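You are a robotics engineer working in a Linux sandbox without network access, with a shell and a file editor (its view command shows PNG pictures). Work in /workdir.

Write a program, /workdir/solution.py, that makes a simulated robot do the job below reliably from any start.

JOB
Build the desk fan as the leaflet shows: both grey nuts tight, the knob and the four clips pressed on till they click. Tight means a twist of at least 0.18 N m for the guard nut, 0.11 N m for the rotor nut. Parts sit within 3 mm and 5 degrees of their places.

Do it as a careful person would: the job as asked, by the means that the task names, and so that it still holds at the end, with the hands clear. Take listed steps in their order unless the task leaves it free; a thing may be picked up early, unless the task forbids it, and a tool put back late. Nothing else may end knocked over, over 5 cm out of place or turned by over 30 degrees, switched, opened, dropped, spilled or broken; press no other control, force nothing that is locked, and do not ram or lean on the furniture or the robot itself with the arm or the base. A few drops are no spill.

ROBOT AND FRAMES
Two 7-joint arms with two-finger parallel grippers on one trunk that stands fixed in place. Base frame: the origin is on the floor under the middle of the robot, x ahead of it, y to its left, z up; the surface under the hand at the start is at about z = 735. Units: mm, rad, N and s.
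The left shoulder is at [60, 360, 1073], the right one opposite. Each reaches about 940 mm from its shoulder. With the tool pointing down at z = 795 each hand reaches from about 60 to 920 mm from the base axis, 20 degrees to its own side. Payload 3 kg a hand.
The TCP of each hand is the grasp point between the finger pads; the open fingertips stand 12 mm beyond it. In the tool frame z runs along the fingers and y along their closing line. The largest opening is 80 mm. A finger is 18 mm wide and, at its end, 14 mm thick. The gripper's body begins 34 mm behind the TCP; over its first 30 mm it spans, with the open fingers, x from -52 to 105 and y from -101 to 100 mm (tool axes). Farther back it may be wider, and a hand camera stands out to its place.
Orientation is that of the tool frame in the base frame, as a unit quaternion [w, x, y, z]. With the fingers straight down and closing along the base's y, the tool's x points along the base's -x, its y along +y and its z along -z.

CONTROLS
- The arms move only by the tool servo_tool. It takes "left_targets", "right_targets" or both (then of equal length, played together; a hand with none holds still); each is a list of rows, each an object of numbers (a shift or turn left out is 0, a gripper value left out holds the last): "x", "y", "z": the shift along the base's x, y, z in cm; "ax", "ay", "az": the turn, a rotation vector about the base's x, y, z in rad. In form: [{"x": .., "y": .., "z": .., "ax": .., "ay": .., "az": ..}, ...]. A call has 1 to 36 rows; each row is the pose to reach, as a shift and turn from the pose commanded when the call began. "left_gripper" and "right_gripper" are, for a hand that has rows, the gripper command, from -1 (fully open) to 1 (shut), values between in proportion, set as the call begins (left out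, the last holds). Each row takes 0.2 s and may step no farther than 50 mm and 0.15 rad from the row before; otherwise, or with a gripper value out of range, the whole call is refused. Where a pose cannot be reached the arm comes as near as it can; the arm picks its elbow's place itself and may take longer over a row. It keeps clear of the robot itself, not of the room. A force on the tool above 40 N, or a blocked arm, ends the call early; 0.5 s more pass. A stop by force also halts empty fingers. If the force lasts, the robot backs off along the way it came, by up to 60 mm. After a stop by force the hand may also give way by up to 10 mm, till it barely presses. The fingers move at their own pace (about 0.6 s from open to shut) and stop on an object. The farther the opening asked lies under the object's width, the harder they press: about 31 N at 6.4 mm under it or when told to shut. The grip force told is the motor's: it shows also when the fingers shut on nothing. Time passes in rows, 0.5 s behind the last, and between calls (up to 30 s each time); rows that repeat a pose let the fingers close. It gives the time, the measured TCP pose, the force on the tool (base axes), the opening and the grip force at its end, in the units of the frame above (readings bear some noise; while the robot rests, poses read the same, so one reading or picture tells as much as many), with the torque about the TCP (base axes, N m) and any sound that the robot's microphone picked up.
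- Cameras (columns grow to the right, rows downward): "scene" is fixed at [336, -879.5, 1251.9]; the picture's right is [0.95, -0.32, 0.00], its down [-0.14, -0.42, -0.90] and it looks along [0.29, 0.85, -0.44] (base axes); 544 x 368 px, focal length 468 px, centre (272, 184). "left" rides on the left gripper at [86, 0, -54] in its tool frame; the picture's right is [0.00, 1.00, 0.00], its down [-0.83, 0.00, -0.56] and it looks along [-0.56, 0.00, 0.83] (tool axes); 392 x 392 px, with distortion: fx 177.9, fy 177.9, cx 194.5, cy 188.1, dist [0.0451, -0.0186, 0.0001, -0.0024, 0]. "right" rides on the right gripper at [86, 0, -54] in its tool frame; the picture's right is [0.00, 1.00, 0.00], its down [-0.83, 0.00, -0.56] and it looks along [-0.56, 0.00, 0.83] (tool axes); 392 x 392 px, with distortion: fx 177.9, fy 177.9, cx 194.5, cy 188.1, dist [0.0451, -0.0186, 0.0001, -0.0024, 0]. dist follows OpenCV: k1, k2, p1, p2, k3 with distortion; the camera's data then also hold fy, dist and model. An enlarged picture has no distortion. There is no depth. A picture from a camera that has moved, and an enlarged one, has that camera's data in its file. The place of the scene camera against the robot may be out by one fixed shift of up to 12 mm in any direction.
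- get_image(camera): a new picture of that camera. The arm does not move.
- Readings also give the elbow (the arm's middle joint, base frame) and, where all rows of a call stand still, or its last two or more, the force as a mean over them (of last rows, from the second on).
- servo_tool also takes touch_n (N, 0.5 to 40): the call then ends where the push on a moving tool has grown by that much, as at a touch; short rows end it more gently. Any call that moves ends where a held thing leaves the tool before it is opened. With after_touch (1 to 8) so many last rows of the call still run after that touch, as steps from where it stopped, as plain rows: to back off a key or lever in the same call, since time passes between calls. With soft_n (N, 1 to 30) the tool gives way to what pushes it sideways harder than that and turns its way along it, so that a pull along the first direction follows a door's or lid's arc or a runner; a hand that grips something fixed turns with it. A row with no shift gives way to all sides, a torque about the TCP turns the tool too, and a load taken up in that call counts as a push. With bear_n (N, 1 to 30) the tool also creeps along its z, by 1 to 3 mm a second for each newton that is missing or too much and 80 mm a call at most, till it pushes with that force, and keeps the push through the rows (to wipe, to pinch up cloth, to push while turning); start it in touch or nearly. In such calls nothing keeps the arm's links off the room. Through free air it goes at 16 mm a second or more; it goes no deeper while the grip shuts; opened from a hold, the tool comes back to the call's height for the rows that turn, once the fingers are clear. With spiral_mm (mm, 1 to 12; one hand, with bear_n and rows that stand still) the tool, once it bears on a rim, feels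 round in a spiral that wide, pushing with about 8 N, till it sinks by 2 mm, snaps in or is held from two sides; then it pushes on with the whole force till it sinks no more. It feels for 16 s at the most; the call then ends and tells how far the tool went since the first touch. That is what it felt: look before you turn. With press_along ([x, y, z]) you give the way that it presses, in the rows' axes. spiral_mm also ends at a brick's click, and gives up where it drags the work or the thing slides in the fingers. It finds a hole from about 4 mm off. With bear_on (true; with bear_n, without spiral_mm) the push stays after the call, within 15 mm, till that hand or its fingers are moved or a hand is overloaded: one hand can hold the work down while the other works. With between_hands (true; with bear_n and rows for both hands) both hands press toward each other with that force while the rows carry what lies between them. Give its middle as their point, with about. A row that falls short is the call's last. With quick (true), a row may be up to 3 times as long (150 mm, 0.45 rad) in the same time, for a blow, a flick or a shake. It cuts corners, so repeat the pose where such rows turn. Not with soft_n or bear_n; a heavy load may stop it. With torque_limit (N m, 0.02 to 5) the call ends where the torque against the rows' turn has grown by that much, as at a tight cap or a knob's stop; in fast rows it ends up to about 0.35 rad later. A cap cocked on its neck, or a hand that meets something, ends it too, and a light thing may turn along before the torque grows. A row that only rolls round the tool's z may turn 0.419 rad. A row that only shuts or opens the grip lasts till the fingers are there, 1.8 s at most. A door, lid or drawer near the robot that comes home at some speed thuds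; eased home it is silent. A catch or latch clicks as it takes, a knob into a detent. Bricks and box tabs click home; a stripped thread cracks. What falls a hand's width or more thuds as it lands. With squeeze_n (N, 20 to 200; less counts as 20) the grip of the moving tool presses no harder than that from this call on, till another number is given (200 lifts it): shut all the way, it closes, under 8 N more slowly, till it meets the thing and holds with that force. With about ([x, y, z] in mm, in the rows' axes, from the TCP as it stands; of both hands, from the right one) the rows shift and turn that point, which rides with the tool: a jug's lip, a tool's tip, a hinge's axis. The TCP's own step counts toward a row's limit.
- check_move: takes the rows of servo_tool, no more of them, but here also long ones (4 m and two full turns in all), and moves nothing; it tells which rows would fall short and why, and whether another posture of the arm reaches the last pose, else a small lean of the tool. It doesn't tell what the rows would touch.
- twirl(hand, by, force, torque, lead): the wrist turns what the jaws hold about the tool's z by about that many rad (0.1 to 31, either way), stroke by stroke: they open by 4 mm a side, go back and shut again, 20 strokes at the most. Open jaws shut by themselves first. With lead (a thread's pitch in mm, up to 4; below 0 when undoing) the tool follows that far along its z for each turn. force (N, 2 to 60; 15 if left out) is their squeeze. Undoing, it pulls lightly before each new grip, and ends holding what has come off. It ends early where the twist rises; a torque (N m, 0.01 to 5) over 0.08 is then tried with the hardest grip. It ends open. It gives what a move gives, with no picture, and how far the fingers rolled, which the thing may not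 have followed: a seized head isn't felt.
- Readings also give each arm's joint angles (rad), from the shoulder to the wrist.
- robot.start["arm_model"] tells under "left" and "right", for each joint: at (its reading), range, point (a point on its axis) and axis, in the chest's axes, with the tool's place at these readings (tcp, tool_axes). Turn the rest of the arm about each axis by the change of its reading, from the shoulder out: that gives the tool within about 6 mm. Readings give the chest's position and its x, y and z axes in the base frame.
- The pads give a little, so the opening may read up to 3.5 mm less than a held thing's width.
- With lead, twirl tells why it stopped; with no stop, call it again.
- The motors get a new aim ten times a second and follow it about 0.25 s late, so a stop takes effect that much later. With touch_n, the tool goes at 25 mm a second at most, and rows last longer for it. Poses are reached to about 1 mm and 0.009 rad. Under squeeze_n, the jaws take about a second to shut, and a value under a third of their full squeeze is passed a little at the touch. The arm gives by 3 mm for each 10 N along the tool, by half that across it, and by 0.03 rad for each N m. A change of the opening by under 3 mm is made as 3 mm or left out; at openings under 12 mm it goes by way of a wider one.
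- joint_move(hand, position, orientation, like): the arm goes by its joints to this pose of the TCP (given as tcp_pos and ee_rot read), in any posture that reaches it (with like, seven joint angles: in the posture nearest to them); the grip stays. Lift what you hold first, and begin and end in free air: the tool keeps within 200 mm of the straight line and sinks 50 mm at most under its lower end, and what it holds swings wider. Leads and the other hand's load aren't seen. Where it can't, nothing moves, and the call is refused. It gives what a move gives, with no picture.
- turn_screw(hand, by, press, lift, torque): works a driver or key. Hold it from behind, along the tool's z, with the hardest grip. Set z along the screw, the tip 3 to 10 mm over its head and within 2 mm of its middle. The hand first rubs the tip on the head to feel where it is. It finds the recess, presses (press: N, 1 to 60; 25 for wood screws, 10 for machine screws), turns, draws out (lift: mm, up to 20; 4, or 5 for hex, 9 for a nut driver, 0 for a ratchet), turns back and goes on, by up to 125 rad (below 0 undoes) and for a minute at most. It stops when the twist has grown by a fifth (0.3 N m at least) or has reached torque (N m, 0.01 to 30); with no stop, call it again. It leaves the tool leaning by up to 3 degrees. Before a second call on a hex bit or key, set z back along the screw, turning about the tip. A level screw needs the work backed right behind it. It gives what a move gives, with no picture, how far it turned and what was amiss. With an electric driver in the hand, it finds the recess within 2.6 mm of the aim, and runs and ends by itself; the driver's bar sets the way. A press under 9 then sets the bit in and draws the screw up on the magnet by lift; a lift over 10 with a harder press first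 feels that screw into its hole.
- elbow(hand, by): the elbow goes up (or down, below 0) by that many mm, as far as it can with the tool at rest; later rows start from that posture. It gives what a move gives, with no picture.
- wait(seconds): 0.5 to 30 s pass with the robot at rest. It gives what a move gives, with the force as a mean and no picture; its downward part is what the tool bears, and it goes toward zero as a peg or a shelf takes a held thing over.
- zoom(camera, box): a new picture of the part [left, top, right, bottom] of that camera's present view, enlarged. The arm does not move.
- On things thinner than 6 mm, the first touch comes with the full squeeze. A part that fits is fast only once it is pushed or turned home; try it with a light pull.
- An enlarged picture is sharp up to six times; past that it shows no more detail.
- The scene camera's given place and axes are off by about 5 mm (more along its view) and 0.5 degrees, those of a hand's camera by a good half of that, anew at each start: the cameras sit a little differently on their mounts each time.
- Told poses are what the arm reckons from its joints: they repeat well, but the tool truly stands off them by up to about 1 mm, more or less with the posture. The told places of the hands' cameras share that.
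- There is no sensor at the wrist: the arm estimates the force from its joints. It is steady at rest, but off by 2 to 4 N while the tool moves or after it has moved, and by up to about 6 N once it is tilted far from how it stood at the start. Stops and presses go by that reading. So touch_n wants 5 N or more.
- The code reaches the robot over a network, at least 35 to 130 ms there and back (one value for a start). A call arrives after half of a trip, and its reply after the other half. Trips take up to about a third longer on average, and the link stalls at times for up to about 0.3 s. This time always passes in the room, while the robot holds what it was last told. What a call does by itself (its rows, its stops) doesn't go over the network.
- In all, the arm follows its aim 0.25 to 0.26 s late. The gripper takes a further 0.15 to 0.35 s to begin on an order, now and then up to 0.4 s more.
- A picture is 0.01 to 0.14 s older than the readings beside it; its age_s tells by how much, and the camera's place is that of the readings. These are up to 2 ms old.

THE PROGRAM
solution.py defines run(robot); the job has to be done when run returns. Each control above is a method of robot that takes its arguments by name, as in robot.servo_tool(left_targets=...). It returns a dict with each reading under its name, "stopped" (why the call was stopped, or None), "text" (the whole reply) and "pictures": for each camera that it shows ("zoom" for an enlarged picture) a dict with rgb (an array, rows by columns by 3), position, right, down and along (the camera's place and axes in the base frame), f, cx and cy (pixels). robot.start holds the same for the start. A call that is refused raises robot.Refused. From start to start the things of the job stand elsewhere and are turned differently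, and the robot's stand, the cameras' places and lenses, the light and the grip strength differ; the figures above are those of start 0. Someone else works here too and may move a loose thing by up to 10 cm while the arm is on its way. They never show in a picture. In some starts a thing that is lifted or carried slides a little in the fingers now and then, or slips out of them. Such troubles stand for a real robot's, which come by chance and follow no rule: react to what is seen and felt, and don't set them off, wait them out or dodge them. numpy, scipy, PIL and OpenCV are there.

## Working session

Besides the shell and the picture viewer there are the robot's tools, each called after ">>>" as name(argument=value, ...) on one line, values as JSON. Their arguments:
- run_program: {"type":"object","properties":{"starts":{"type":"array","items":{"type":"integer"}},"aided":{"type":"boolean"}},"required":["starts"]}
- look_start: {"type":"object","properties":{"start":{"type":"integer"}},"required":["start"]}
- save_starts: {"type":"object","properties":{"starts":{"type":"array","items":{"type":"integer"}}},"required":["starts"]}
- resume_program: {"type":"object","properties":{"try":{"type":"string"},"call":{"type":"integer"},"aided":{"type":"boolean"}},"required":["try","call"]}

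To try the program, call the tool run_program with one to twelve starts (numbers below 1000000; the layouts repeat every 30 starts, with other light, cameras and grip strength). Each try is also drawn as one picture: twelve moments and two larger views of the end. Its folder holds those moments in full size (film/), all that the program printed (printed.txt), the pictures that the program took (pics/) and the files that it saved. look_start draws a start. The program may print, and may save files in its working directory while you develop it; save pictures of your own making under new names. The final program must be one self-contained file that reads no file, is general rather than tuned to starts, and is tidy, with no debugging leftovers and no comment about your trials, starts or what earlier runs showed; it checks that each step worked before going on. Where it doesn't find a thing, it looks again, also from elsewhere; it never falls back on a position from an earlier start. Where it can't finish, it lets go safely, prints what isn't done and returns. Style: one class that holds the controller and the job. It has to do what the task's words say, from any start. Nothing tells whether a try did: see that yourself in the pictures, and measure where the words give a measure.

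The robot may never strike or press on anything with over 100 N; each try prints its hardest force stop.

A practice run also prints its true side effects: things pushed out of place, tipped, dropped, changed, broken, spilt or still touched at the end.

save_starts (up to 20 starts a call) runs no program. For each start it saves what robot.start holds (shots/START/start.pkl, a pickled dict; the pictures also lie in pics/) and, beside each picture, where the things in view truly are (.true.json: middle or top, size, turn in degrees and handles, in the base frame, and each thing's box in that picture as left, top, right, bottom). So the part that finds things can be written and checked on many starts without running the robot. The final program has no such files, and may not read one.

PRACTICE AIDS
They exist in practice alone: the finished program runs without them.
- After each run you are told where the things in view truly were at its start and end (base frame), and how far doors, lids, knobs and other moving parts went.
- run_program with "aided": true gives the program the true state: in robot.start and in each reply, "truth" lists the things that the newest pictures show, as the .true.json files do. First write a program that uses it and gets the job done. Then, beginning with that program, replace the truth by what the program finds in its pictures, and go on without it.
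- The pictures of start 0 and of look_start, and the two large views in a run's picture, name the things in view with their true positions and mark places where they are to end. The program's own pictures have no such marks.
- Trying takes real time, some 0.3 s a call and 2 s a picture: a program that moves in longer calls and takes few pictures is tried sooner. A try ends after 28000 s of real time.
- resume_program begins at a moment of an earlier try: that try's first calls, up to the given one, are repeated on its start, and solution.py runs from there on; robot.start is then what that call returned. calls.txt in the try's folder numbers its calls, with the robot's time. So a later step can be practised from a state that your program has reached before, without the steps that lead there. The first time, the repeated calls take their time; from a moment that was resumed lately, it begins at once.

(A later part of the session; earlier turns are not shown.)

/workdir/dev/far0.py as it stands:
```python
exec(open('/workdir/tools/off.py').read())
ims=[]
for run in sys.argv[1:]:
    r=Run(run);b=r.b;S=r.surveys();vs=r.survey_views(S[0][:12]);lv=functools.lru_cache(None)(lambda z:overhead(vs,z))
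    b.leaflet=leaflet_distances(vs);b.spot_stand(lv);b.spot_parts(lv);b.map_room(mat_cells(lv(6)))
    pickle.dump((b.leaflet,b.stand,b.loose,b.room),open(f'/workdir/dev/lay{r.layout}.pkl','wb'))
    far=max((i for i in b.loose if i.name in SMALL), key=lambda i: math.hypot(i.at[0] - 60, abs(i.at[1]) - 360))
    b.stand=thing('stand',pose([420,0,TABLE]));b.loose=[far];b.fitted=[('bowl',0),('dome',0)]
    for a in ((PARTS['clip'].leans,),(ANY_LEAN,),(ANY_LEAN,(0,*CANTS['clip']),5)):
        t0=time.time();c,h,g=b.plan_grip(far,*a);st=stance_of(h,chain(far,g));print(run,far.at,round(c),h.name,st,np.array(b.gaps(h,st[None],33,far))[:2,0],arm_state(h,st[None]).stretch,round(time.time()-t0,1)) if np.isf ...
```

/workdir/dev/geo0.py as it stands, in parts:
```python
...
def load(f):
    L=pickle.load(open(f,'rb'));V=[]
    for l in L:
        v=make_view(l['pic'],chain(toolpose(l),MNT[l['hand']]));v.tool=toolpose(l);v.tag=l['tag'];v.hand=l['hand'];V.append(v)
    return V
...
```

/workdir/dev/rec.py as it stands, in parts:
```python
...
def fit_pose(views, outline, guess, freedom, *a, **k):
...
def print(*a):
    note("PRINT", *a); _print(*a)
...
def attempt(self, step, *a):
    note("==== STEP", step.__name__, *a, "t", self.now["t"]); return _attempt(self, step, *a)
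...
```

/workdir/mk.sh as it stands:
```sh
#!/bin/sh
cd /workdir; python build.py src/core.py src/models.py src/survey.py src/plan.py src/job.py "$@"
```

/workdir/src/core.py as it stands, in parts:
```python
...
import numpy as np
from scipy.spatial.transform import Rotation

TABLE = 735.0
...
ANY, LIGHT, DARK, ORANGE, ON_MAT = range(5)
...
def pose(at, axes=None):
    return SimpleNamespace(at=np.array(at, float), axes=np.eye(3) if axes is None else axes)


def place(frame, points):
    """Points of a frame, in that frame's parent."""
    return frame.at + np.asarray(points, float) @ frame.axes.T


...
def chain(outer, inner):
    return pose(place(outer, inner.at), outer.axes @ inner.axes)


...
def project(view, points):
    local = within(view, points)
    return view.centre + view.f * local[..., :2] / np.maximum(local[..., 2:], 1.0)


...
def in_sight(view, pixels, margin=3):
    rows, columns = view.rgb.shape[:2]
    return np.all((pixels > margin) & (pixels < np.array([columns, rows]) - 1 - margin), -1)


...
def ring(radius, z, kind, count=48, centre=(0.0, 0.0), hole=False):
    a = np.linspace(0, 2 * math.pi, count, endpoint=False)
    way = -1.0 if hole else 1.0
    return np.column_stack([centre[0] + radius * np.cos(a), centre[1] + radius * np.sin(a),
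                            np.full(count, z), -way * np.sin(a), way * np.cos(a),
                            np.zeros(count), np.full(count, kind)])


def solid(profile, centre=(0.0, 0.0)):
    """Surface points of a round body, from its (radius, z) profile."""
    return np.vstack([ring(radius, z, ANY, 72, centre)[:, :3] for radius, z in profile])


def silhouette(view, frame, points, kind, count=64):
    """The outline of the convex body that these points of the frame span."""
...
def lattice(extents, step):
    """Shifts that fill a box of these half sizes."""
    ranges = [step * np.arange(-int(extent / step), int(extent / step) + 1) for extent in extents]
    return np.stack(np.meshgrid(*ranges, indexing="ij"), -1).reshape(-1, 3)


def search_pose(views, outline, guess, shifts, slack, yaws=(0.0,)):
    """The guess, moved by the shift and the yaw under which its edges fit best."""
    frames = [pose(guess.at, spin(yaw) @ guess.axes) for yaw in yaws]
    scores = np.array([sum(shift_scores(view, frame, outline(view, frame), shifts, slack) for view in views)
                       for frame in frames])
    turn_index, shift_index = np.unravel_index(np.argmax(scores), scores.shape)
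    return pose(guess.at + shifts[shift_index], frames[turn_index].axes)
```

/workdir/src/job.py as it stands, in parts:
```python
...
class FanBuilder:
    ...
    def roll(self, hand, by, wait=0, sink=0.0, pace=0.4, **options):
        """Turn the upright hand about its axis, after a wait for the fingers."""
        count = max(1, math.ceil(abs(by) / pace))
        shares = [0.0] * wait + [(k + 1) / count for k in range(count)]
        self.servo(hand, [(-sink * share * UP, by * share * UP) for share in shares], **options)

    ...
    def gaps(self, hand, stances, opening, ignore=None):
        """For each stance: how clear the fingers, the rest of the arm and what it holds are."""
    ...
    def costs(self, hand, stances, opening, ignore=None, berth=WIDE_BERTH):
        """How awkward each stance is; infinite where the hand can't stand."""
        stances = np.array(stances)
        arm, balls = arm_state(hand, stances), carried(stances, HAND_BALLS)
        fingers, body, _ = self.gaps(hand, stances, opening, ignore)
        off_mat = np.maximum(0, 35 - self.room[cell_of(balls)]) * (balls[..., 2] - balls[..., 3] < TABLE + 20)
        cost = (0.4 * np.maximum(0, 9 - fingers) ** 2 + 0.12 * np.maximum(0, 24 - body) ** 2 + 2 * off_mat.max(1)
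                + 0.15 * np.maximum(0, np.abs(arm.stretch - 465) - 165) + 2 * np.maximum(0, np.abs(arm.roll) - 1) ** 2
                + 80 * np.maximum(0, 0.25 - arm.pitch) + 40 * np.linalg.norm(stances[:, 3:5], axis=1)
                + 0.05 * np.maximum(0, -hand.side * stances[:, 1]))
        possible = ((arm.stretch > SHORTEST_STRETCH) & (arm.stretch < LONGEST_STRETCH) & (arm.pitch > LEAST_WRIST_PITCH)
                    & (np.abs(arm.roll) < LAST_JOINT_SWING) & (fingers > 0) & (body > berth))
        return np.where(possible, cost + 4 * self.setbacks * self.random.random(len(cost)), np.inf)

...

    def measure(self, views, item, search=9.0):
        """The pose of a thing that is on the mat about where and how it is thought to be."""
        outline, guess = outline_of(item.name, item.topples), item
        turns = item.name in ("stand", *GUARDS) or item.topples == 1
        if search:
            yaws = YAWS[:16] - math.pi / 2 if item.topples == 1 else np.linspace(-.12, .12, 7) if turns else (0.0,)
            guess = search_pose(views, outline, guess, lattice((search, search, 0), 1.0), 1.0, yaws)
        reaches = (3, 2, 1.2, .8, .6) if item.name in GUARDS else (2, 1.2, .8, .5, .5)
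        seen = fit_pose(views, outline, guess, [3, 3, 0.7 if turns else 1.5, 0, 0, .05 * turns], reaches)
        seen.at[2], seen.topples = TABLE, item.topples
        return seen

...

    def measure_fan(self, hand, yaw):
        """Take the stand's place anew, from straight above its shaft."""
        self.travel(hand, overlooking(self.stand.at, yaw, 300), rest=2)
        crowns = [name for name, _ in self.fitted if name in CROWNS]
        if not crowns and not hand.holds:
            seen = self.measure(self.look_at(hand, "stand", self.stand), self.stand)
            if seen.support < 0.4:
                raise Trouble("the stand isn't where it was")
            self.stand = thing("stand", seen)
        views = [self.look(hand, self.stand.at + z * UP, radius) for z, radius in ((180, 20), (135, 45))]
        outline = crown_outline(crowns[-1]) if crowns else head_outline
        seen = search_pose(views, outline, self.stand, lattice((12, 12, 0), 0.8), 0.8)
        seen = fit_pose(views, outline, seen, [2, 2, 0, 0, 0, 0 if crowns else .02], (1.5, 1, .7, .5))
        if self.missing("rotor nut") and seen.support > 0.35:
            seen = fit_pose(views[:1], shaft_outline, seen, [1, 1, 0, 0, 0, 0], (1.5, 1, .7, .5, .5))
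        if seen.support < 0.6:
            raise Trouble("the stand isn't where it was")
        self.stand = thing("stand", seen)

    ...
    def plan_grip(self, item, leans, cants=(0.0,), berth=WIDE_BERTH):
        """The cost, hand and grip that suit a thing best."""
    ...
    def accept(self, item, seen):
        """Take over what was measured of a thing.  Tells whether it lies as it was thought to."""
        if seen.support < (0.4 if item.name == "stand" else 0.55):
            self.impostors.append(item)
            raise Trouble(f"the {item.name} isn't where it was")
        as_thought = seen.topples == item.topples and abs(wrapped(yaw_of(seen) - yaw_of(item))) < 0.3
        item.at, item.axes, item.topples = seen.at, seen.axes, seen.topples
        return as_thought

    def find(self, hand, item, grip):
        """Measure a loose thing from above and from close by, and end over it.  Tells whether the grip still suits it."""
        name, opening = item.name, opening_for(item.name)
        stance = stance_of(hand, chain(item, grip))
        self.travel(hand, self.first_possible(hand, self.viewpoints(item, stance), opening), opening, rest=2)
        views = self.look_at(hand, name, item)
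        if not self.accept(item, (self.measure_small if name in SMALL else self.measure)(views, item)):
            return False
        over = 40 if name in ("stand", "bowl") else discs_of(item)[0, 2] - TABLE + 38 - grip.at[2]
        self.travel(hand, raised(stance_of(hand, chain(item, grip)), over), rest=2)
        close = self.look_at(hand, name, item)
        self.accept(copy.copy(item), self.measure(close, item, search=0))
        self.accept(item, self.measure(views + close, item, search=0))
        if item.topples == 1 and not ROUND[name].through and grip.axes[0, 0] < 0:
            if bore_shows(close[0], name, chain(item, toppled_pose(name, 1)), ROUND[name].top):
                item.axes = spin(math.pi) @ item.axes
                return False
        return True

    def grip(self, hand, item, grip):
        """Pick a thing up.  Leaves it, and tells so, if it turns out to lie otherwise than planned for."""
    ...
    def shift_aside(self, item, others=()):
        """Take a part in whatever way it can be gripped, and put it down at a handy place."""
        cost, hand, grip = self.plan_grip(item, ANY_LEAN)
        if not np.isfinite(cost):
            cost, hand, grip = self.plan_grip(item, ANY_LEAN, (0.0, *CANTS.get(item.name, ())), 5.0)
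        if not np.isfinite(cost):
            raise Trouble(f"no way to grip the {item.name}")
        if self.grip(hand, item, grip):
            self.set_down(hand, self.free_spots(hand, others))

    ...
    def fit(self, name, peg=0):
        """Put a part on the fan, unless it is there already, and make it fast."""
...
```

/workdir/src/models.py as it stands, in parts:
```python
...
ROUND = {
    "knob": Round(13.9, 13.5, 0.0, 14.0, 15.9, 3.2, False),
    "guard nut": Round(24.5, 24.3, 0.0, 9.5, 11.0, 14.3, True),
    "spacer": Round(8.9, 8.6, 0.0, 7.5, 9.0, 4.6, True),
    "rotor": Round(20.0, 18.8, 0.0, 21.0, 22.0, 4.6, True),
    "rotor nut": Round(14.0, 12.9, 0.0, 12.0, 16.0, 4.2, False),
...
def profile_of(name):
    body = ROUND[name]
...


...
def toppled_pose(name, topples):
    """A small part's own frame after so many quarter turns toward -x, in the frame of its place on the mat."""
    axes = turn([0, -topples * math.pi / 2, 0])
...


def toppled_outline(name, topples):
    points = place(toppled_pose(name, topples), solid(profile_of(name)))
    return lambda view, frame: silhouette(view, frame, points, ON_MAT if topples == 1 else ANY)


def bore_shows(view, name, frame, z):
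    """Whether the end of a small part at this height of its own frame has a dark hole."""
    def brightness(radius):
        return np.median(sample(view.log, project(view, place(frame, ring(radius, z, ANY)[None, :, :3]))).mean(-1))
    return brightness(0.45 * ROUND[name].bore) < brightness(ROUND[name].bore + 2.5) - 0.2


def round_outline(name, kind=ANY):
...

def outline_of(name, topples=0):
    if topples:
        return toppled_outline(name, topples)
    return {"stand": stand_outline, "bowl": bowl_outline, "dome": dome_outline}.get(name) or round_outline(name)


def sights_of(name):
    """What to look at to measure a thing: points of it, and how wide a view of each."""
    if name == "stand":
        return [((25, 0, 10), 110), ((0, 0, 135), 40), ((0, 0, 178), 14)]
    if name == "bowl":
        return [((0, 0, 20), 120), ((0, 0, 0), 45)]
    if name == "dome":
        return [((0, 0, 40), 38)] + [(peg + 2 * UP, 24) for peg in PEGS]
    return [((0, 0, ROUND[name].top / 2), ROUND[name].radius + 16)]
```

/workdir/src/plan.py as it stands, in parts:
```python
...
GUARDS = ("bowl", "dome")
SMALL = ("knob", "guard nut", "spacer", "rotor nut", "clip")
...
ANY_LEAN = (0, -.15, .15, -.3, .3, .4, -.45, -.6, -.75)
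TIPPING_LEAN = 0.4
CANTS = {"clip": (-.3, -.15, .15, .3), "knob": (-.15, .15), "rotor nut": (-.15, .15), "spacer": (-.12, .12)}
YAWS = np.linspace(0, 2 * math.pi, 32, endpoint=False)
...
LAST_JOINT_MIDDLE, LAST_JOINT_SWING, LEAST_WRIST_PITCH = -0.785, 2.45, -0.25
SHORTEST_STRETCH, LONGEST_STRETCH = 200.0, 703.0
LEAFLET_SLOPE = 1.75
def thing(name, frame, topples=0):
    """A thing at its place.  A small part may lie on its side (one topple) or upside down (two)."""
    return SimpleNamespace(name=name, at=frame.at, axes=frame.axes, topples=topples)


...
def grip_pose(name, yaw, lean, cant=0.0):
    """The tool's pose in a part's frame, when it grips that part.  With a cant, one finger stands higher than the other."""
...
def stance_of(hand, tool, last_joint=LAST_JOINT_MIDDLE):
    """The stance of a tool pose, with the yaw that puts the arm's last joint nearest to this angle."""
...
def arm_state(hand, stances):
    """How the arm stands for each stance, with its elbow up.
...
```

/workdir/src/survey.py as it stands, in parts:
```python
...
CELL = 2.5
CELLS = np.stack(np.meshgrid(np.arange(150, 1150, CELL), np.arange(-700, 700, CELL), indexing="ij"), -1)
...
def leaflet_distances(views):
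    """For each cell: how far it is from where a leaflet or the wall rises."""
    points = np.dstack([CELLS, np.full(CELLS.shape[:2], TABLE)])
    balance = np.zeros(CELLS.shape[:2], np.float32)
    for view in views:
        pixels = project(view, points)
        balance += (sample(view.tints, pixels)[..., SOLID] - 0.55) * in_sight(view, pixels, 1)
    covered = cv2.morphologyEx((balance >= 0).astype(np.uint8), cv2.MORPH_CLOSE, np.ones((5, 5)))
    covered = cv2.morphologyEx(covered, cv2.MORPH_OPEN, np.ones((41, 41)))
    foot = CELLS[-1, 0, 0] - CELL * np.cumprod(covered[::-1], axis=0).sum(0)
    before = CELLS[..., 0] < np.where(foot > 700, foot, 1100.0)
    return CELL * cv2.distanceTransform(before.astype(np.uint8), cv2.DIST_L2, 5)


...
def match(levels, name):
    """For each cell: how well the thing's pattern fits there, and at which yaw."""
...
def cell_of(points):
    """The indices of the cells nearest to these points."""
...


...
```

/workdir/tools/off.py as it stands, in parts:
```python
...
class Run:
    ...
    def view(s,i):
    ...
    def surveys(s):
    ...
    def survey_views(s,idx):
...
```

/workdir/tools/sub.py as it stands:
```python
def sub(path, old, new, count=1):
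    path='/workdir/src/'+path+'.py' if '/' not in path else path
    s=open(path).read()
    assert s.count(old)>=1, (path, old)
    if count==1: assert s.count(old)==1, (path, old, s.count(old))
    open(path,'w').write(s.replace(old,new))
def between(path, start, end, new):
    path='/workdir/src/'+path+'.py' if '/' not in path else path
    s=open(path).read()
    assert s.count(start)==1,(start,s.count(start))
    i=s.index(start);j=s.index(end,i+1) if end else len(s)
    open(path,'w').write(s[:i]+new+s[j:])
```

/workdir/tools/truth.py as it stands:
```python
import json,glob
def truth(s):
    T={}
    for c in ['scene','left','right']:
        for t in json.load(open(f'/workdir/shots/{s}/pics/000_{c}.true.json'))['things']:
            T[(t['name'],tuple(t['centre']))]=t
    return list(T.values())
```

View /workdir/v/b.png

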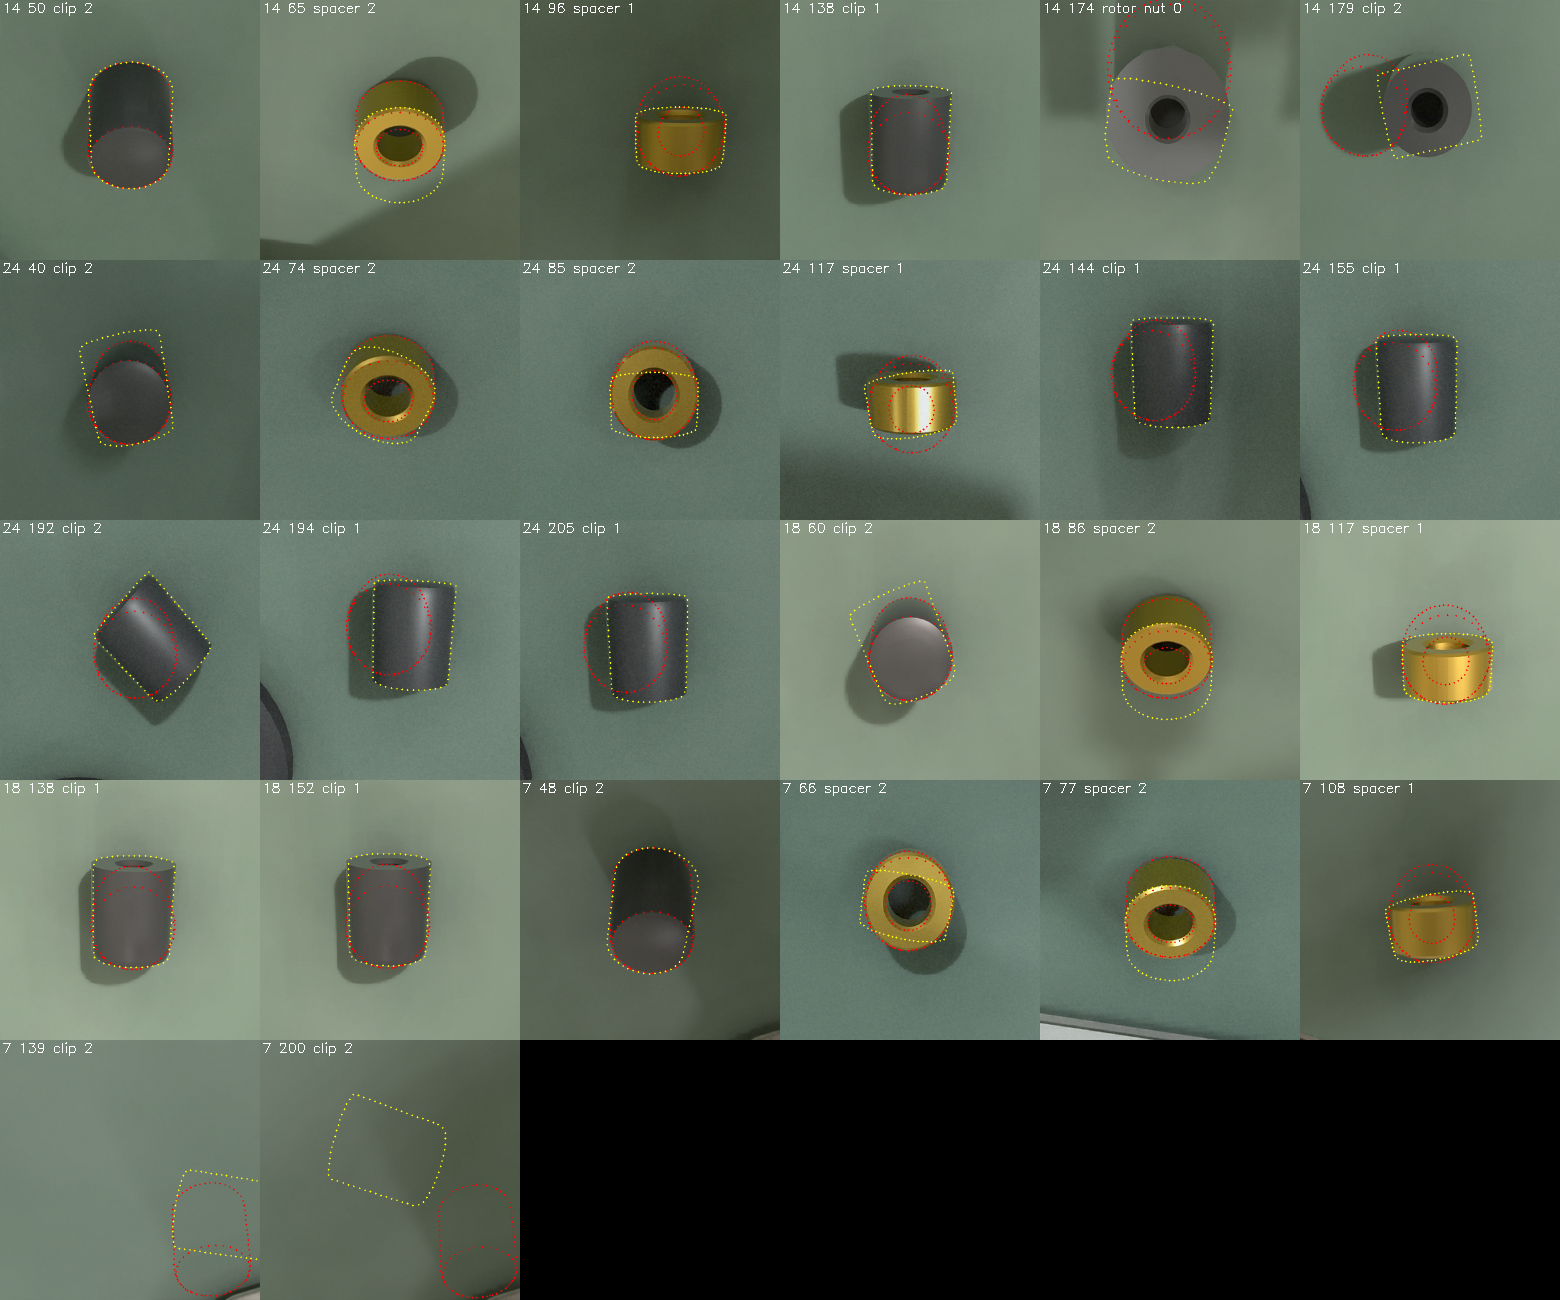

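```bash
cd /workdir && python - <<'EOF'
exec(open('tools/sub.py').read())
between('models','def toppled_outline','def bore_shows','''def toppled_outline(name, topples, kind):
    points = place(toppled_pose(name, topples), solid(profile_of(name)))
    rings = [ring(ROUND[name].bore, ROUND[name].top, ANY, 16)] * (topples == 2)
    return lambda view, frame: np.vstack([silhouette(view, frame, points, kind)] + rings)


''')
between('models','def outline_of','def sights_of','''def outline_of(name, topples=0, kind=ANY):
    if topples:
        return toppled_outline(name, topples, kind)
    return {"stand": stand_outline, "bowl": bowl_outline, "dome": dome_outline}.get(name) or round_outline(name, kind)


''')
between('job','    def measure(self, views','    def measure_fan','''    def measure(self, views, item, search=9.0, kind=ANY):
        """The pose of a thing that is on the mat about where and how it is thought to be."""
        guess, turns = item, item.name in ("stand", *GUARDS) or item.topples == 1
        if search:
            yaws = YAWS[:16] - math.pi / 2 if item.topples == 1 else np.linspace(-.12, .12, 7) if turns else (0.0,)
            guess = search_pose(views, outline_of(item.name, item.topples, kind), item, lattice((search, search, 0), 1.0), 1.0, yaws)
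        reaches = (3, 2, 1.2, .8, .6) if item.name in GUARDS else (2, 1.2, .8, .5, .5)
        seen = fit_pose(views, outline_of(item.name, item.topples), guess, [3, 3, 0.7 if turns else 1.5, 0, 0, .05 * turns], reaches)
        seen.at[2], seen.topples = TABLE, item.topples
        return seen

    def measure_small(self, views, item):
        """The same for a small part, which may be upright, on its side or upside down."""
        name, body = item.name, ROUND[item.name]
        seen = self.measure(views, thing(name, item), 14)
        if seen.support < 0.9:
            fits = [self.measure(views, thing(name, item, topples), 14, kind) for topples in range(3) for kind in (ANY, ON_MAT)]
            seen = max(fits, key=lambda fit: fit.support - 0.1 * (fit.topples == 1))
        topples = 1 if seen.topples == 1 else 2 * (not body.through and bore_shows(views[0], name, seen, body.top))
        return seen if topples == seen.topples else self.measure(views, thing(name, seen, topples), search=0)

''')
sub('plan','''    return SimpleNamespace(name=name, at=frame.at, axes=frame.axes, topples=topples)''','''    return SimpleNamespace(name=name, at=frame.at, axes=frame.axes, topples=topples, ends_known=True)''')
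sub('job','''        item.at, item.axes, item.topples = seen.at, seen.axes, seen.topples
''','''        item.ends_known &= seen.topples == item.topples or ROUND[item.name].through
        item.at, item.axes, item.topples = seen.at, seen.axes, seen.topples
''')
sub('job','''        if item.topples == 1 and not ROUND[name].through and grip.axes[0, 0] < 0:
            if bore_shows''','''        if item.topples == 1 and not item.ends_known and grip.axes[0, 0] < 0:
            item.ends_known = True
            if bore_shows''')
EOF
cat > dev/ly2.py <<'EOF'
exec(open('/workdir/tools/off.py').read())
import re
for run in sys.argv[1:]:
    r=Run(run);z=[];out=[]
    for l in open(r.dir+'/trace.txt'):
        m=re.match(r'c(\d+) zoom \w+ find',l)
        if m: z.append(int(m.group(1)));fresh=True
        m=re.match(r'  fit\d+ measure<(\w+) +at \[([^\]]*)\] moved \[([^\]]*)\]',l)
        if m: who=m.group(1);at=np.array(m.group(2).split(),float)
        m=re.match(r'  SEEN ([a-z ]+) topples (\d) -> (\d) yaw (\S+) support (\S+)',l)
        if m and fresh and who=='measure_small':
            fresh=False;n=m.group(1);v=r.view(z[-1]);t0=time.time()
            a=r.b.measure_small([v],thing(n,pose([*at[:2],TABLE])))
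            out.append(f'{z[-1]}:{n}:{a.topples}:{a.support:.2f}')
    print(run,' '.join(out),round(time.time()-t0,1))
EOF
python dev/ly2.py 034_start14 034_start24 034_start18 034_start7
python - <<'EOF'
import json,glob
f=sorted(glob.glob('/workdir/shots/7/pics/*scene*.true.json'))[0]
for t in json.load(open(f)) if isinstance(json.load(open(f)),list) else json.load(open(f))['things']: print({k:v for k,v in t.items() if k!='box'})
EOF
ls shots/7/pics
```

```text
034_start14 38:rotor nut:0:0.99 50:clip:0:0.99 65:spacer:0:0.80 96:spacer:1:0.89 124:rotor nut:1:0.77 138:clip:1:1.00 174:rotor nut:2:0.94 179:clip:2:0.94 0.6
034_start24 40:clip:0:0.99 51:knob:0:0.99 62:knob:0:0.98 74:spacer:0:0.80 85:spacer:0:0.88 117:spacer:1:0.91 144:clip:1:0.98 155:clip:1:0.98 158:knob:1:0.95 192:clip:1:0.97 194:clip:1:0.97 205:clip:1:0.94 220:knob:2:0.95 222:knob:2:0.94 234:knob:1:0.92 0.5
034_start18 49:rotor nut:0:0.96 60:clip:0:1.00 73:knob:0:1.00 86:spacer:0:0.79 117:spacer:1:0.97 124:rotor nut:1:0.80 138:clip:1:0.97 152:clip:1:0.97 0.5
034_start7 37:rotor nut:0:0.90 48:clip:0:0.98 55:knob:0:0.97 66:spacer:0:0.89 77:spacer:0:0.79 108:spacer:1:0.73 135:rotor nut:1:0.81 139:clip:0:0.19 143:knob:1:0.92 154:knob:1:0.95 165:knob:1:0.94 196:rotor nut:1:0.81 200:clip:0:0.11 204:knob:1:0.94 215:knob:1:0.97 226:knob:1:0.95 237:knob:1:0.95 248:knob:1:0.97 259:knob:1:0.94 270:knob:1:0.94 281:knob:1:0.94 292:knob:1:0.94 0.5
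{'name': 'fan stand', 'centre': [630.0, -4.0, 826.0], 'size': [120.0, 160.0, 182.0], 'yaw': -96.0, 'tilt': 0, 'foot_top_z': [735.0, 917.0]}
{'name': 'bowl guard', 'centre': [542.0, 200.0, 760.0], 'size': [172.0, 172.0, 50.0], 'yaw': 33.0, 'tilt': 0, 'foot_top_z': [735.0, 785.0]}
{'name': 'shaft spacer', 'centre': [713.0, 147.0, 739.0], 'size': [18.0, 18.0, 9.0], 'yaw': -123.0, 'tilt': 0, 'foot_top_z': [735.0, 744.0]}
{'name': 'fan rotor', 'centre': [773.0, 312.0, 746.0], 'size': [134.0, 134.0, 22.0], 'yaw': 81.0, 'tilt': 0, 'foot_top_z': [735.0, 757.0]}
{'name': 'domed guard', 'centre': [520.0, -262.0, 758.0], 'size': [172.0, 172.0, 47.0], 'yaw': 0.0, 'tilt': 0, 'foot_top_z': [735.0, 782.0]}
{'name': 'speed knob', 'centre': [566.0, -115.0, 743.0], 'size': [28.0, 28.0, 16.0], 'yaw': 54.0, 'tilt': 0, 'foot_top_z': [735.0, 751.0]}
{'name': 'guard nut', 'centre': [715.0, -185.0, 741.0], 'size': [50.0, 50.0, 11.0], 'yaw': -104.0, 'tilt': 0, 'foot_top_z': [735.0, 746.0]}
{'name': 'rotor nut', 'centre': [673.0, -305.0, 743.0], 'size': [28.0, 28.0, 17.0], 'yaw': 52.0, 'tilt': 0, 'foot_top_z': [735.0, 752.0]}
{'name': 'guard clip', 'centre': [703.0, -360.0, 744.0], 'size': [16.0, 16.0, 18.0], 'yaw': -21.0, 'tilt': 0, 'foot_top_z': [735.0, 753.0]}
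{'name': 'guard clip', 'centre': [895.0, -259.0, 744.0], 'size': [16.0, 16.0, 18.0], 'yaw': 89.0, 'tilt': 0, 'foot_top_z': [735.0, 753.0]}
{'name': 'guard clip', 'centre': [682.0, -114.0, 744.0], 'size': [16.0, 16.0, 18.0], 'yaw': 139.0, 'tilt': 0, 'foot_top_z': [735.0, 753.0]}
{'name': 'guard clip', 'centre': [696.0, -255.0, 744.0], 'size': [16.0, 16.0, 18.0], 'yaw': -123.0, 'tilt': 0, 'foot_top_z': [735.0, 753.0]}
{'name': 'suitcase wheel', 'centre': [550.0, -399.0, 741.0], 'size': [52.0, 52.0, 12.0], 'yaw': -90.0, 'tilt': 0, 'foot_top_z': [735.0, 747.0]}
{'name': 'suitcase wheel', 'centre': [636.0, -399.0, 741.0], 'size': [52.0, 52.0, 12.0], 'yaw': -90.0, 'tilt': 0, 'foot_top_z': [735.0, 747.0]}
{'name': 'suitcase wheel', 'centre': [550.0, -485.0, 741.0], 'size': [52.0, 52.0, 12.0], 'yaw': -90.0, 'tilt': 0, 'foot_top_z': [735.0, 747.0]}
{'name': 'suitcase wheel', 'centre': [636.0, -485.0, 741.0], 'size': [52.0, 52.0, 12.0], 'yaw': -90.0, 'tilt': 0, 'foot_top_z': [735.0, 747.0]}
000_left.json
000_left.png
000_left.true.json
000_right.json
000_right.png
000_right.true.json
000_scene.json
000_scene.png
000_scene.true.json
```

```bash
cd /workdir && cat > dev/far1.py <<'EOF'
exec(open('/workdir/tools/off.py').read())
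r=Run('034_start7');b=r.b;S=r.surveys();vs=r.survey_views(S[0][:12])
lf=leaflet_distances(vs)
ims=[]
for v in vs:
    p=project(v,np.array([[895,-259,744.]]))
    if in_sight(v,p).all() and v.hand=='right':
        im=(255*(v.rgb/255.)**.7).astype(np.uint8).copy()
        ed=(lf<=2.6)&(lf>0)
        pts=np.column_stack([CELLS[ed],np.full(ed.sum(),TABLE)])
        for q in project(v,pts): cv2.circle(im,tuple(np.round(q).astype(int)),1,(255,0,0),-1)
        ims.append(cv2.resize(im,(520,520)));print(v.at)
ims.append(cv2.resize(cv2.imread('shots/7/pics/000_scene.png')[...,::-1],(768,520)))
cv2.imwrite('v/b.png',np.hstack(ims[-3:])[...,::-1])
ed=(lf<=2.6)&(lf>0)
for x in (800,820,850,880,900,950):
    i=cell_of(np.array([x,0.]))[0];print(x,CELLS[i,ed[i],1])
EOF
python dev/far1.py
```

```text
[ 675.1  -198.81 1114.07]
800 [-227.5  107.5  110.   112.5  115.   117.5  120.   122.5  125.   127.5  130.   132.5  135.   137.5  140.   142.5  145.   147.5  150.   152.5  155.   157.5  160.   162.5  165.   167.5  170.   172.5
  175.   177.5  180. ]
820 [-230.   197.5]
850 [-462.5 -232.5  197.5]
880 [-462.5 -235.   197.5]
900 [-462.5 -237.5  197.5]
950 [-462.5 -242.5  197.5]
```

View /workdir/v/b.png

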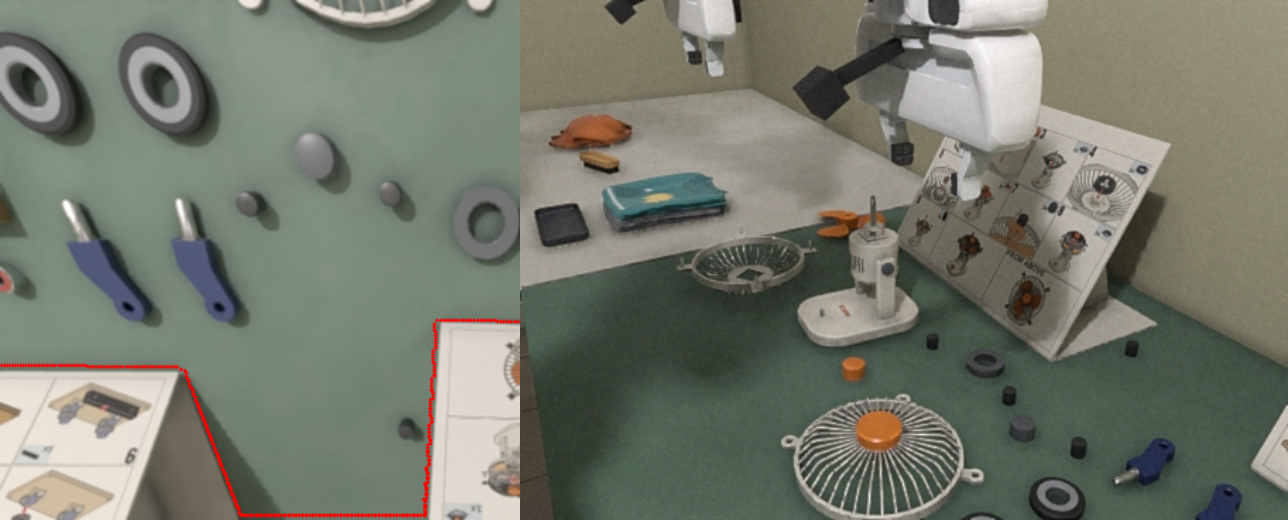

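```bash
cd /workdir && cat > dev/far2.py <<'EOF'
exec(open('/workdir/tools/off.py').read())
from scipy.ndimage import minimum_filter1d
r=Run('034_start7');b=r.b
b.leaflet,b.stand,b.loose,b.room=pickle.load(open('dev/lay7.pkl','rb'))
foot=CELLS[-1,0,0]-CELL*np.cumprod((b.leaflet==0)[::-1],axis=0).sum(0)
print(foot[180:195], CELLS[0,180:195,1])
foot=np.where(foot<minimum_filter1d(foot,17)+12,foot,1100)
b.leaflet=CELL*cv2.distanceTransform((CELLS[...,0]<foot).astype(np.uint8),cv2.DIST_L2,5)
far=max((i for i in b.loose if i.name in SMALL), key=lambda i: math.hypot(i.at[0] - 60, abs(i.at[1]) - 360))
far.at=np.array([895,-259,735.])
b.stand=thing('stand',pose([420,0,TABLE]));b.loose=[far];b.fitted=[('bowl',0),('dome',0)]
h=b.hands[1]
for cant in (.2,.3,.35,.4):
  res=[]
  for lean in np.arange(-.8,.5,.1):
    for c in (cant,-cant):
      ys=np.linspace(0,6.283,96)
      st=np.array([stance_of(h,chain(far,grip_pose('clip',y,lean,c))) for y in ys])
      f,bd,_=b.gaps(h,st,33,far);a=arm_state(h,st)
      for i in range(len(ys)):
        if f[i]>0 and abs(a.roll[i])<2.45 and a.pitch[i]>-.25: res.append((a.stretch[i],bd[i],f[i],lean,c,ys[i],st[i,2]-TABLE))
  res=np.array(res)
  for lim in (2,5,8,12):
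    ok=res[res[:,1]>lim]
    print(cant,lim,ok[np.argmin(ok[:,0])] if len(ok) else None)
EOF
python dev/far2.py
```

```text
[1020.  1020.   992.5  970.   947.5  920.   895.   867.5  845.   817.5  792.5  792.5  792.5  792.5  792.5] [-250.  -247.5 -245.  -242.5 -240.  -237.5 -235.  -232.5 -230.  -227.5 -225.  -222.5 -220.  -217.5 -215. ]
0.2 2 [719.23   5.75  21.75   0.4   -0.2    1.52  20.92]
0.2 5 [719.23   5.75  21.75   0.4   -0.2    1.52  20.92]
0.2 8 None
0.2 12 None
0.3 2 [704.37   3.5   21.75   0.4   -0.3    1.52  23.3 ]
0.3 5 [708.14   8.    21.75   0.4   -0.3    1.59  23.3 ]
0.3 8 [712.21  10.25  21.75   0.4   -0.3    1.65  23.3 ]
0.3 12 None
0.35 2 [697.66   3.94  21.75   0.4   -0.35   1.52  24.46]
0.35 5 [701.22   8.    21.75   0.4   -0.35   1.59  24.46]
0.35 8 [705.11  10.25  24.     0.4   -0.35   1.65  24.46]
0.35 12 None
0.4 2 [691.56   4.39  21.75   0.4   -0.4    1.52  25.6 ]
0.4 5 [694.88   8.    21.75   0.4   -0.4    1.59  25.6 ]
0.4 8 [698.55  12.5   24.     0.4   -0.4    1.65  25.6 ]
0.4 12 [698.55  12.5   24.     0.4   -0.4    1.65  25.6 ]
```

```bash
cd /workdir && python - <<'EOF'
exec(open('tools/sub.py').read())
sub('survey','''    before = CELLS[..., 0] < np.where(foot > 700, foot, 1100.0)
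''','''    before = CELLS[..., 0] < np.where((foot > 700) & (foot < minimum_filter1d(foot, 17) + 12), foot, 1100.0)
''')
sub('core','''from scipy.spatial.transform import Rotation
''','''from scipy.ndimage import minimum_filter1d
from scipy.spatial.transform import Rotation
''')
sub('plan','''CANTS = {"clip": (-.3, -.15, .15, .3),''','''CANTS = {"clip": (-.35, -.25, -.15, .15, .25, .35),''')
sub('plan','200.0, 703.0','200.0, 708.0')
sub('job','''                + 0.15 * np.maximum(0, np.abs(arm.stretch - 465) - 165) + 2 * np.maximum(0, np.abs(arm.roll) - 1) ** 2
''','''                + 0.15 * np.maximum(0, np.abs(arm.stretch - 465) - 165) + 2 * np.maximum(0, arm.stretch - 695)
                + 2 * np.maximum(0, np.abs(arm.roll) - 1) ** 2
''')
sub('job','''        cost, hand, grip = self.plan_grip(item, ANY_LEAN)
        if not np.isfinite(cost):
            cost, hand, grip = self.plan_grip(item, ANY_LEAN, (0.0, *CANTS.get(item.name, ())), 5.0)
''','''        cost, hand, grip = self.plan_grip(item, ANY_LEAN)
        if cost > 80:
            cost, hand, grip = self.plan_grip(item, ANY_LEAN, (0.0, *CANTS.get(item.name, ())), 5.0)
''')
EOF
python dev/far0.py 034_start7 034_start14 034_start18 034_start24 033_start16
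cat > dev/t2.py <<'EOF'

# experiment: fetch the farthest small part
def build(self):
    self.attempt(self.prepare)
    def far():
        self.shift_aside(max((i for i in self.loose if i.name in SMALL), key=lambda i: math.hypot(i.at[0] - 60, abs(i.at[1]) - 360)))
    self.attempt(far)
    def again():
        item = self.loose[-1]
        cost, hand, grip = self.plan_grip(item, (0,))
        self.find(hand, item, grip)
    self.attempt(again)
FanBuilder.build = build
TRIES = 3
EOF
./mk.sh dev/rec.py dev/t2.py
```

```text
034_start7 inf
034_start7 inf
034_start7 [ 895.  -257.5  735. ] 101 right [ 891.33 -261.69  759.46    0.4    -0.35    1.57] [21.75  5.75] [700.37] 2.4
034_start14 inf
034_start14 [845.   22.5 735. ] 53 left [841.14  23.27 752.    -0.12  -0.59  -3.34] [30.75 24.74] [692.75] 0.3
034_start14 [845.   22.5 735. ] 49 left [840.48  23.95 757.28  -0.16  -0.49  -2.95] [37.5 26. ] [695.03] 2.7
034_start18 inf
034_start18 [845. -50. 735.] 43 right [842.43 -51.06 752.     0.17  -0.42   3.53] [26.25 19.25] [693.83] 0.3
034_start18 [845. -50. 735.] 40 right [841.32 -50.26 754.88   0.03  -0.47   3.53] [30.75 26.  ] [693.37] 2.7
034_start24 inf
034_start24 [850.  75. 735.] 40 left [846.07  75.   752.    -0.    -0.6   -3.14] [33. 35.] [682.78] 0.3
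034_start24 [850.  75. 735.] 38 left [846.32  75.26 754.88  -0.03  -0.47  -3.53] [28.5  23.75] [688.76] 2.7
033_start16 inf
033_start16 [ 880. -235.  735.] 104 right [ 878.65 -237.02  752.      0.33   -0.22    0.98] [30.75 20.53] [707.07] 0.3
033_start16 [ 880. -235.  735.] 44 right [ 875.63 -236.43  759.02    0.14   -0.44    1.18] [35.25 22.37] [676.28] 2.7
built
```

>>> run_program(starts=[7,16], aided=true)

```text
start 7: the program ran to its end; ended at 270 s after 164 calls; force stops 0; side effects: none; picture: runs/035_start7/film.png
truly, at the start (base frame, mm): fan stand middle [630.0, -4.0, 826.0], turned -96.0 degrees; bowl guard middle [542.0, 200.0, 760.0], turned 33.0 degrees; shaft spacer middle [713.0, 147.0, 739.0], turned -123.0 degrees; fan rotor middle [773.0, 312.0, 746.0], turned 81.0 degrees; domed guard middle [520.0, -262.0, 758.0], turned 0.0 degrees; speed knob middle [566.0, -115.0, 743.0], turned 54.0 degrees; guard nut middle [715.0, -185.0, 741.0], turned -104.0 degrees; rotor nut middle [673.0, -305.0, 743.0], turned 52.0 degrees; guard clip middle [703.0, -360.0, 744.0], turned -21.0 degrees; guard clip middle [895.0, -259.0, 744.0], turned 89.0 degrees; guard clip middle [682.0, -114.0, 744.0], turned 139.0 degrees; guard clip middle [696.0, -255.0, 744.0], turned -123.0 degrees; suitcase wheel middle [550.0, -399.0, 741.0], turned -90.0 degrees; suitcase wheel middle [636.0, -399.0, 741.0], turned -90.0 degrees; suitcase wheel middle [550.0, -485.0, 741.0], turned -90.0 degrees; suitcase wheel middle [636.0, -485.0, 741.0], turned -90.0 degrees
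truly, at the end (base frame, mm): fan stand middle [630.0, -4.0, 826.0], turned -96.0 degrees; bowl guard middle [542.0, 200.0, 760.0], turned 33.0 degrees; shaft spacer middle [719.0, 177.0, 739.0], turned -105.0 degrees; fan rotor middle [773.0, 312.0, 746.0], turned 81.0 degrees; domed guard middle [520.0, -262.0, 758.0], turned 0.0 degrees; speed knob middle [566.0, -115.0, 743.0], turned 54.0 degrees; guard nut middle [715.0, -185.0, 741.0], turned -104.0 degrees; rotor nut middle [673.0, -305.0, 743.0], turned 52.0 degrees; guard clip middle [703.0, -360.0, 744.0], turned -21.0 degrees; guard clip middle [682.0, -114.0, 744.0], turned 139.0 degrees; guard clip middle [696.0, -255.0, 744.0], turned -123.0 degrees; desk fan leaflet middle [894.0, -15.0, 868.0], turned -92.0 degrees; castor rail middle [508.0, -675.0, 756.0], turned -90.0 degrees; suitcase wheel middle [550.0, -485.0, 741.0], turned -90.0 degrees; suitcase wheel middle [550.0, -399.0, 741.0], turned -90.0 degrees; suitcase wheel middle [636.0, -485.0, 741.0], turned -90.0 degrees
Setback at 60 s: the fingers didn't close on the clip.
Setback at 160 s: the spacer slipped out of the fingers.

start 16: the program ran to its end; ended at 72 s after 50 calls; force stops 0; side effects: none; picture: runs/035_start16/film.png
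truly, at the start (base frame, mm): fan stand middle [623.0, 133.0, 826.0], turned -106.0 degrees; bowl guard middle [588.0, 355.0, 760.0], turned 166.0 degrees; shaft spacer middle [765.0, 37.0, 739.0], turned 24.0 degrees; fan rotor middle [848.0, 385.0, 746.0], turned -169.0 degrees; domed guard middle [544.0, -70.0, 758.0], turned 8.0 degrees; speed knob middle [488.0, 155.0, 743.0], turned -173.0 degrees; guard nut middle [722.0, -75.0, 741.0], turned -86.0 degrees; rotor nut middle [710.0, -156.0, 743.0], turned 102.0 degrees; guard clip middle [882.0, -237.0, 744.0], turned -154.0 degrees; guard clip middle [778.0, 192.0, 744.0], turned 65.0 degrees; guard clip middle [775.0, 142.0, 744.0], turned -91.0 degrees; guard clip middle [770.0, -147.0, 744.0], turned 56.0 degrees; suitcase wheel middle [636.0, -299.0, 741.0], turned -90.0 degrees; suitcase wheel middle [550.0, -299.0, 741.0], turned -90.0 degrees; castor leg middle [744.0, -309.0, 741.0], turned -94.0 degrees; suitcase wheel middle [636.0, -385.0, 741.0], turned -90.0 degrees
truly, at the end (base frame, mm): fan stand middle [623.0, 133.0, 826.0], turned -106.0 degrees; bowl guard middle [588.0, 355.0, 760.0], turned 166.0 degrees; shaft spacer middle [765.0, 37.0, 739.0], turned 24.0 degrees; fan rotor middle [848.0, 385.0, 746.0], turned -169.0 degrees; domed guard middle [544.0, -70.0, 758.0], turned 8.0 degrees; speed knob middle [488.0, 155.0, 743.0], turned -173.0 degrees; guard nut middle [722.0, -75.0, 741.0], turned -86.0 degrees; rotor nut middle [710.0, -156.0, 743.0], turned 102.0 degrees; guard clip middle [646.0, -210.0, 744.0], turned -151.0 degrees; guard clip middle [778.0, 192.0, 744.0], turned 65.0 degrees; guard clip middle [775.0, 142.0, 744.0], turned -91.0 degrees; guard clip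 middle [770.0, -147.0, 744.0], turned 56.0 degrees; suitcase wheel middle [636.0, -299.0, 741.0], turned -90.0 degrees; suitcase wheel middle [550.0, -299.0, 741.0], turned -90.0 degrees; castor leg middle [744.0, -309.0, 741.0], turned -94.0 degrees; castor leg middle [745.0, -388.0, 741.0], turned -87.0 degrees
```

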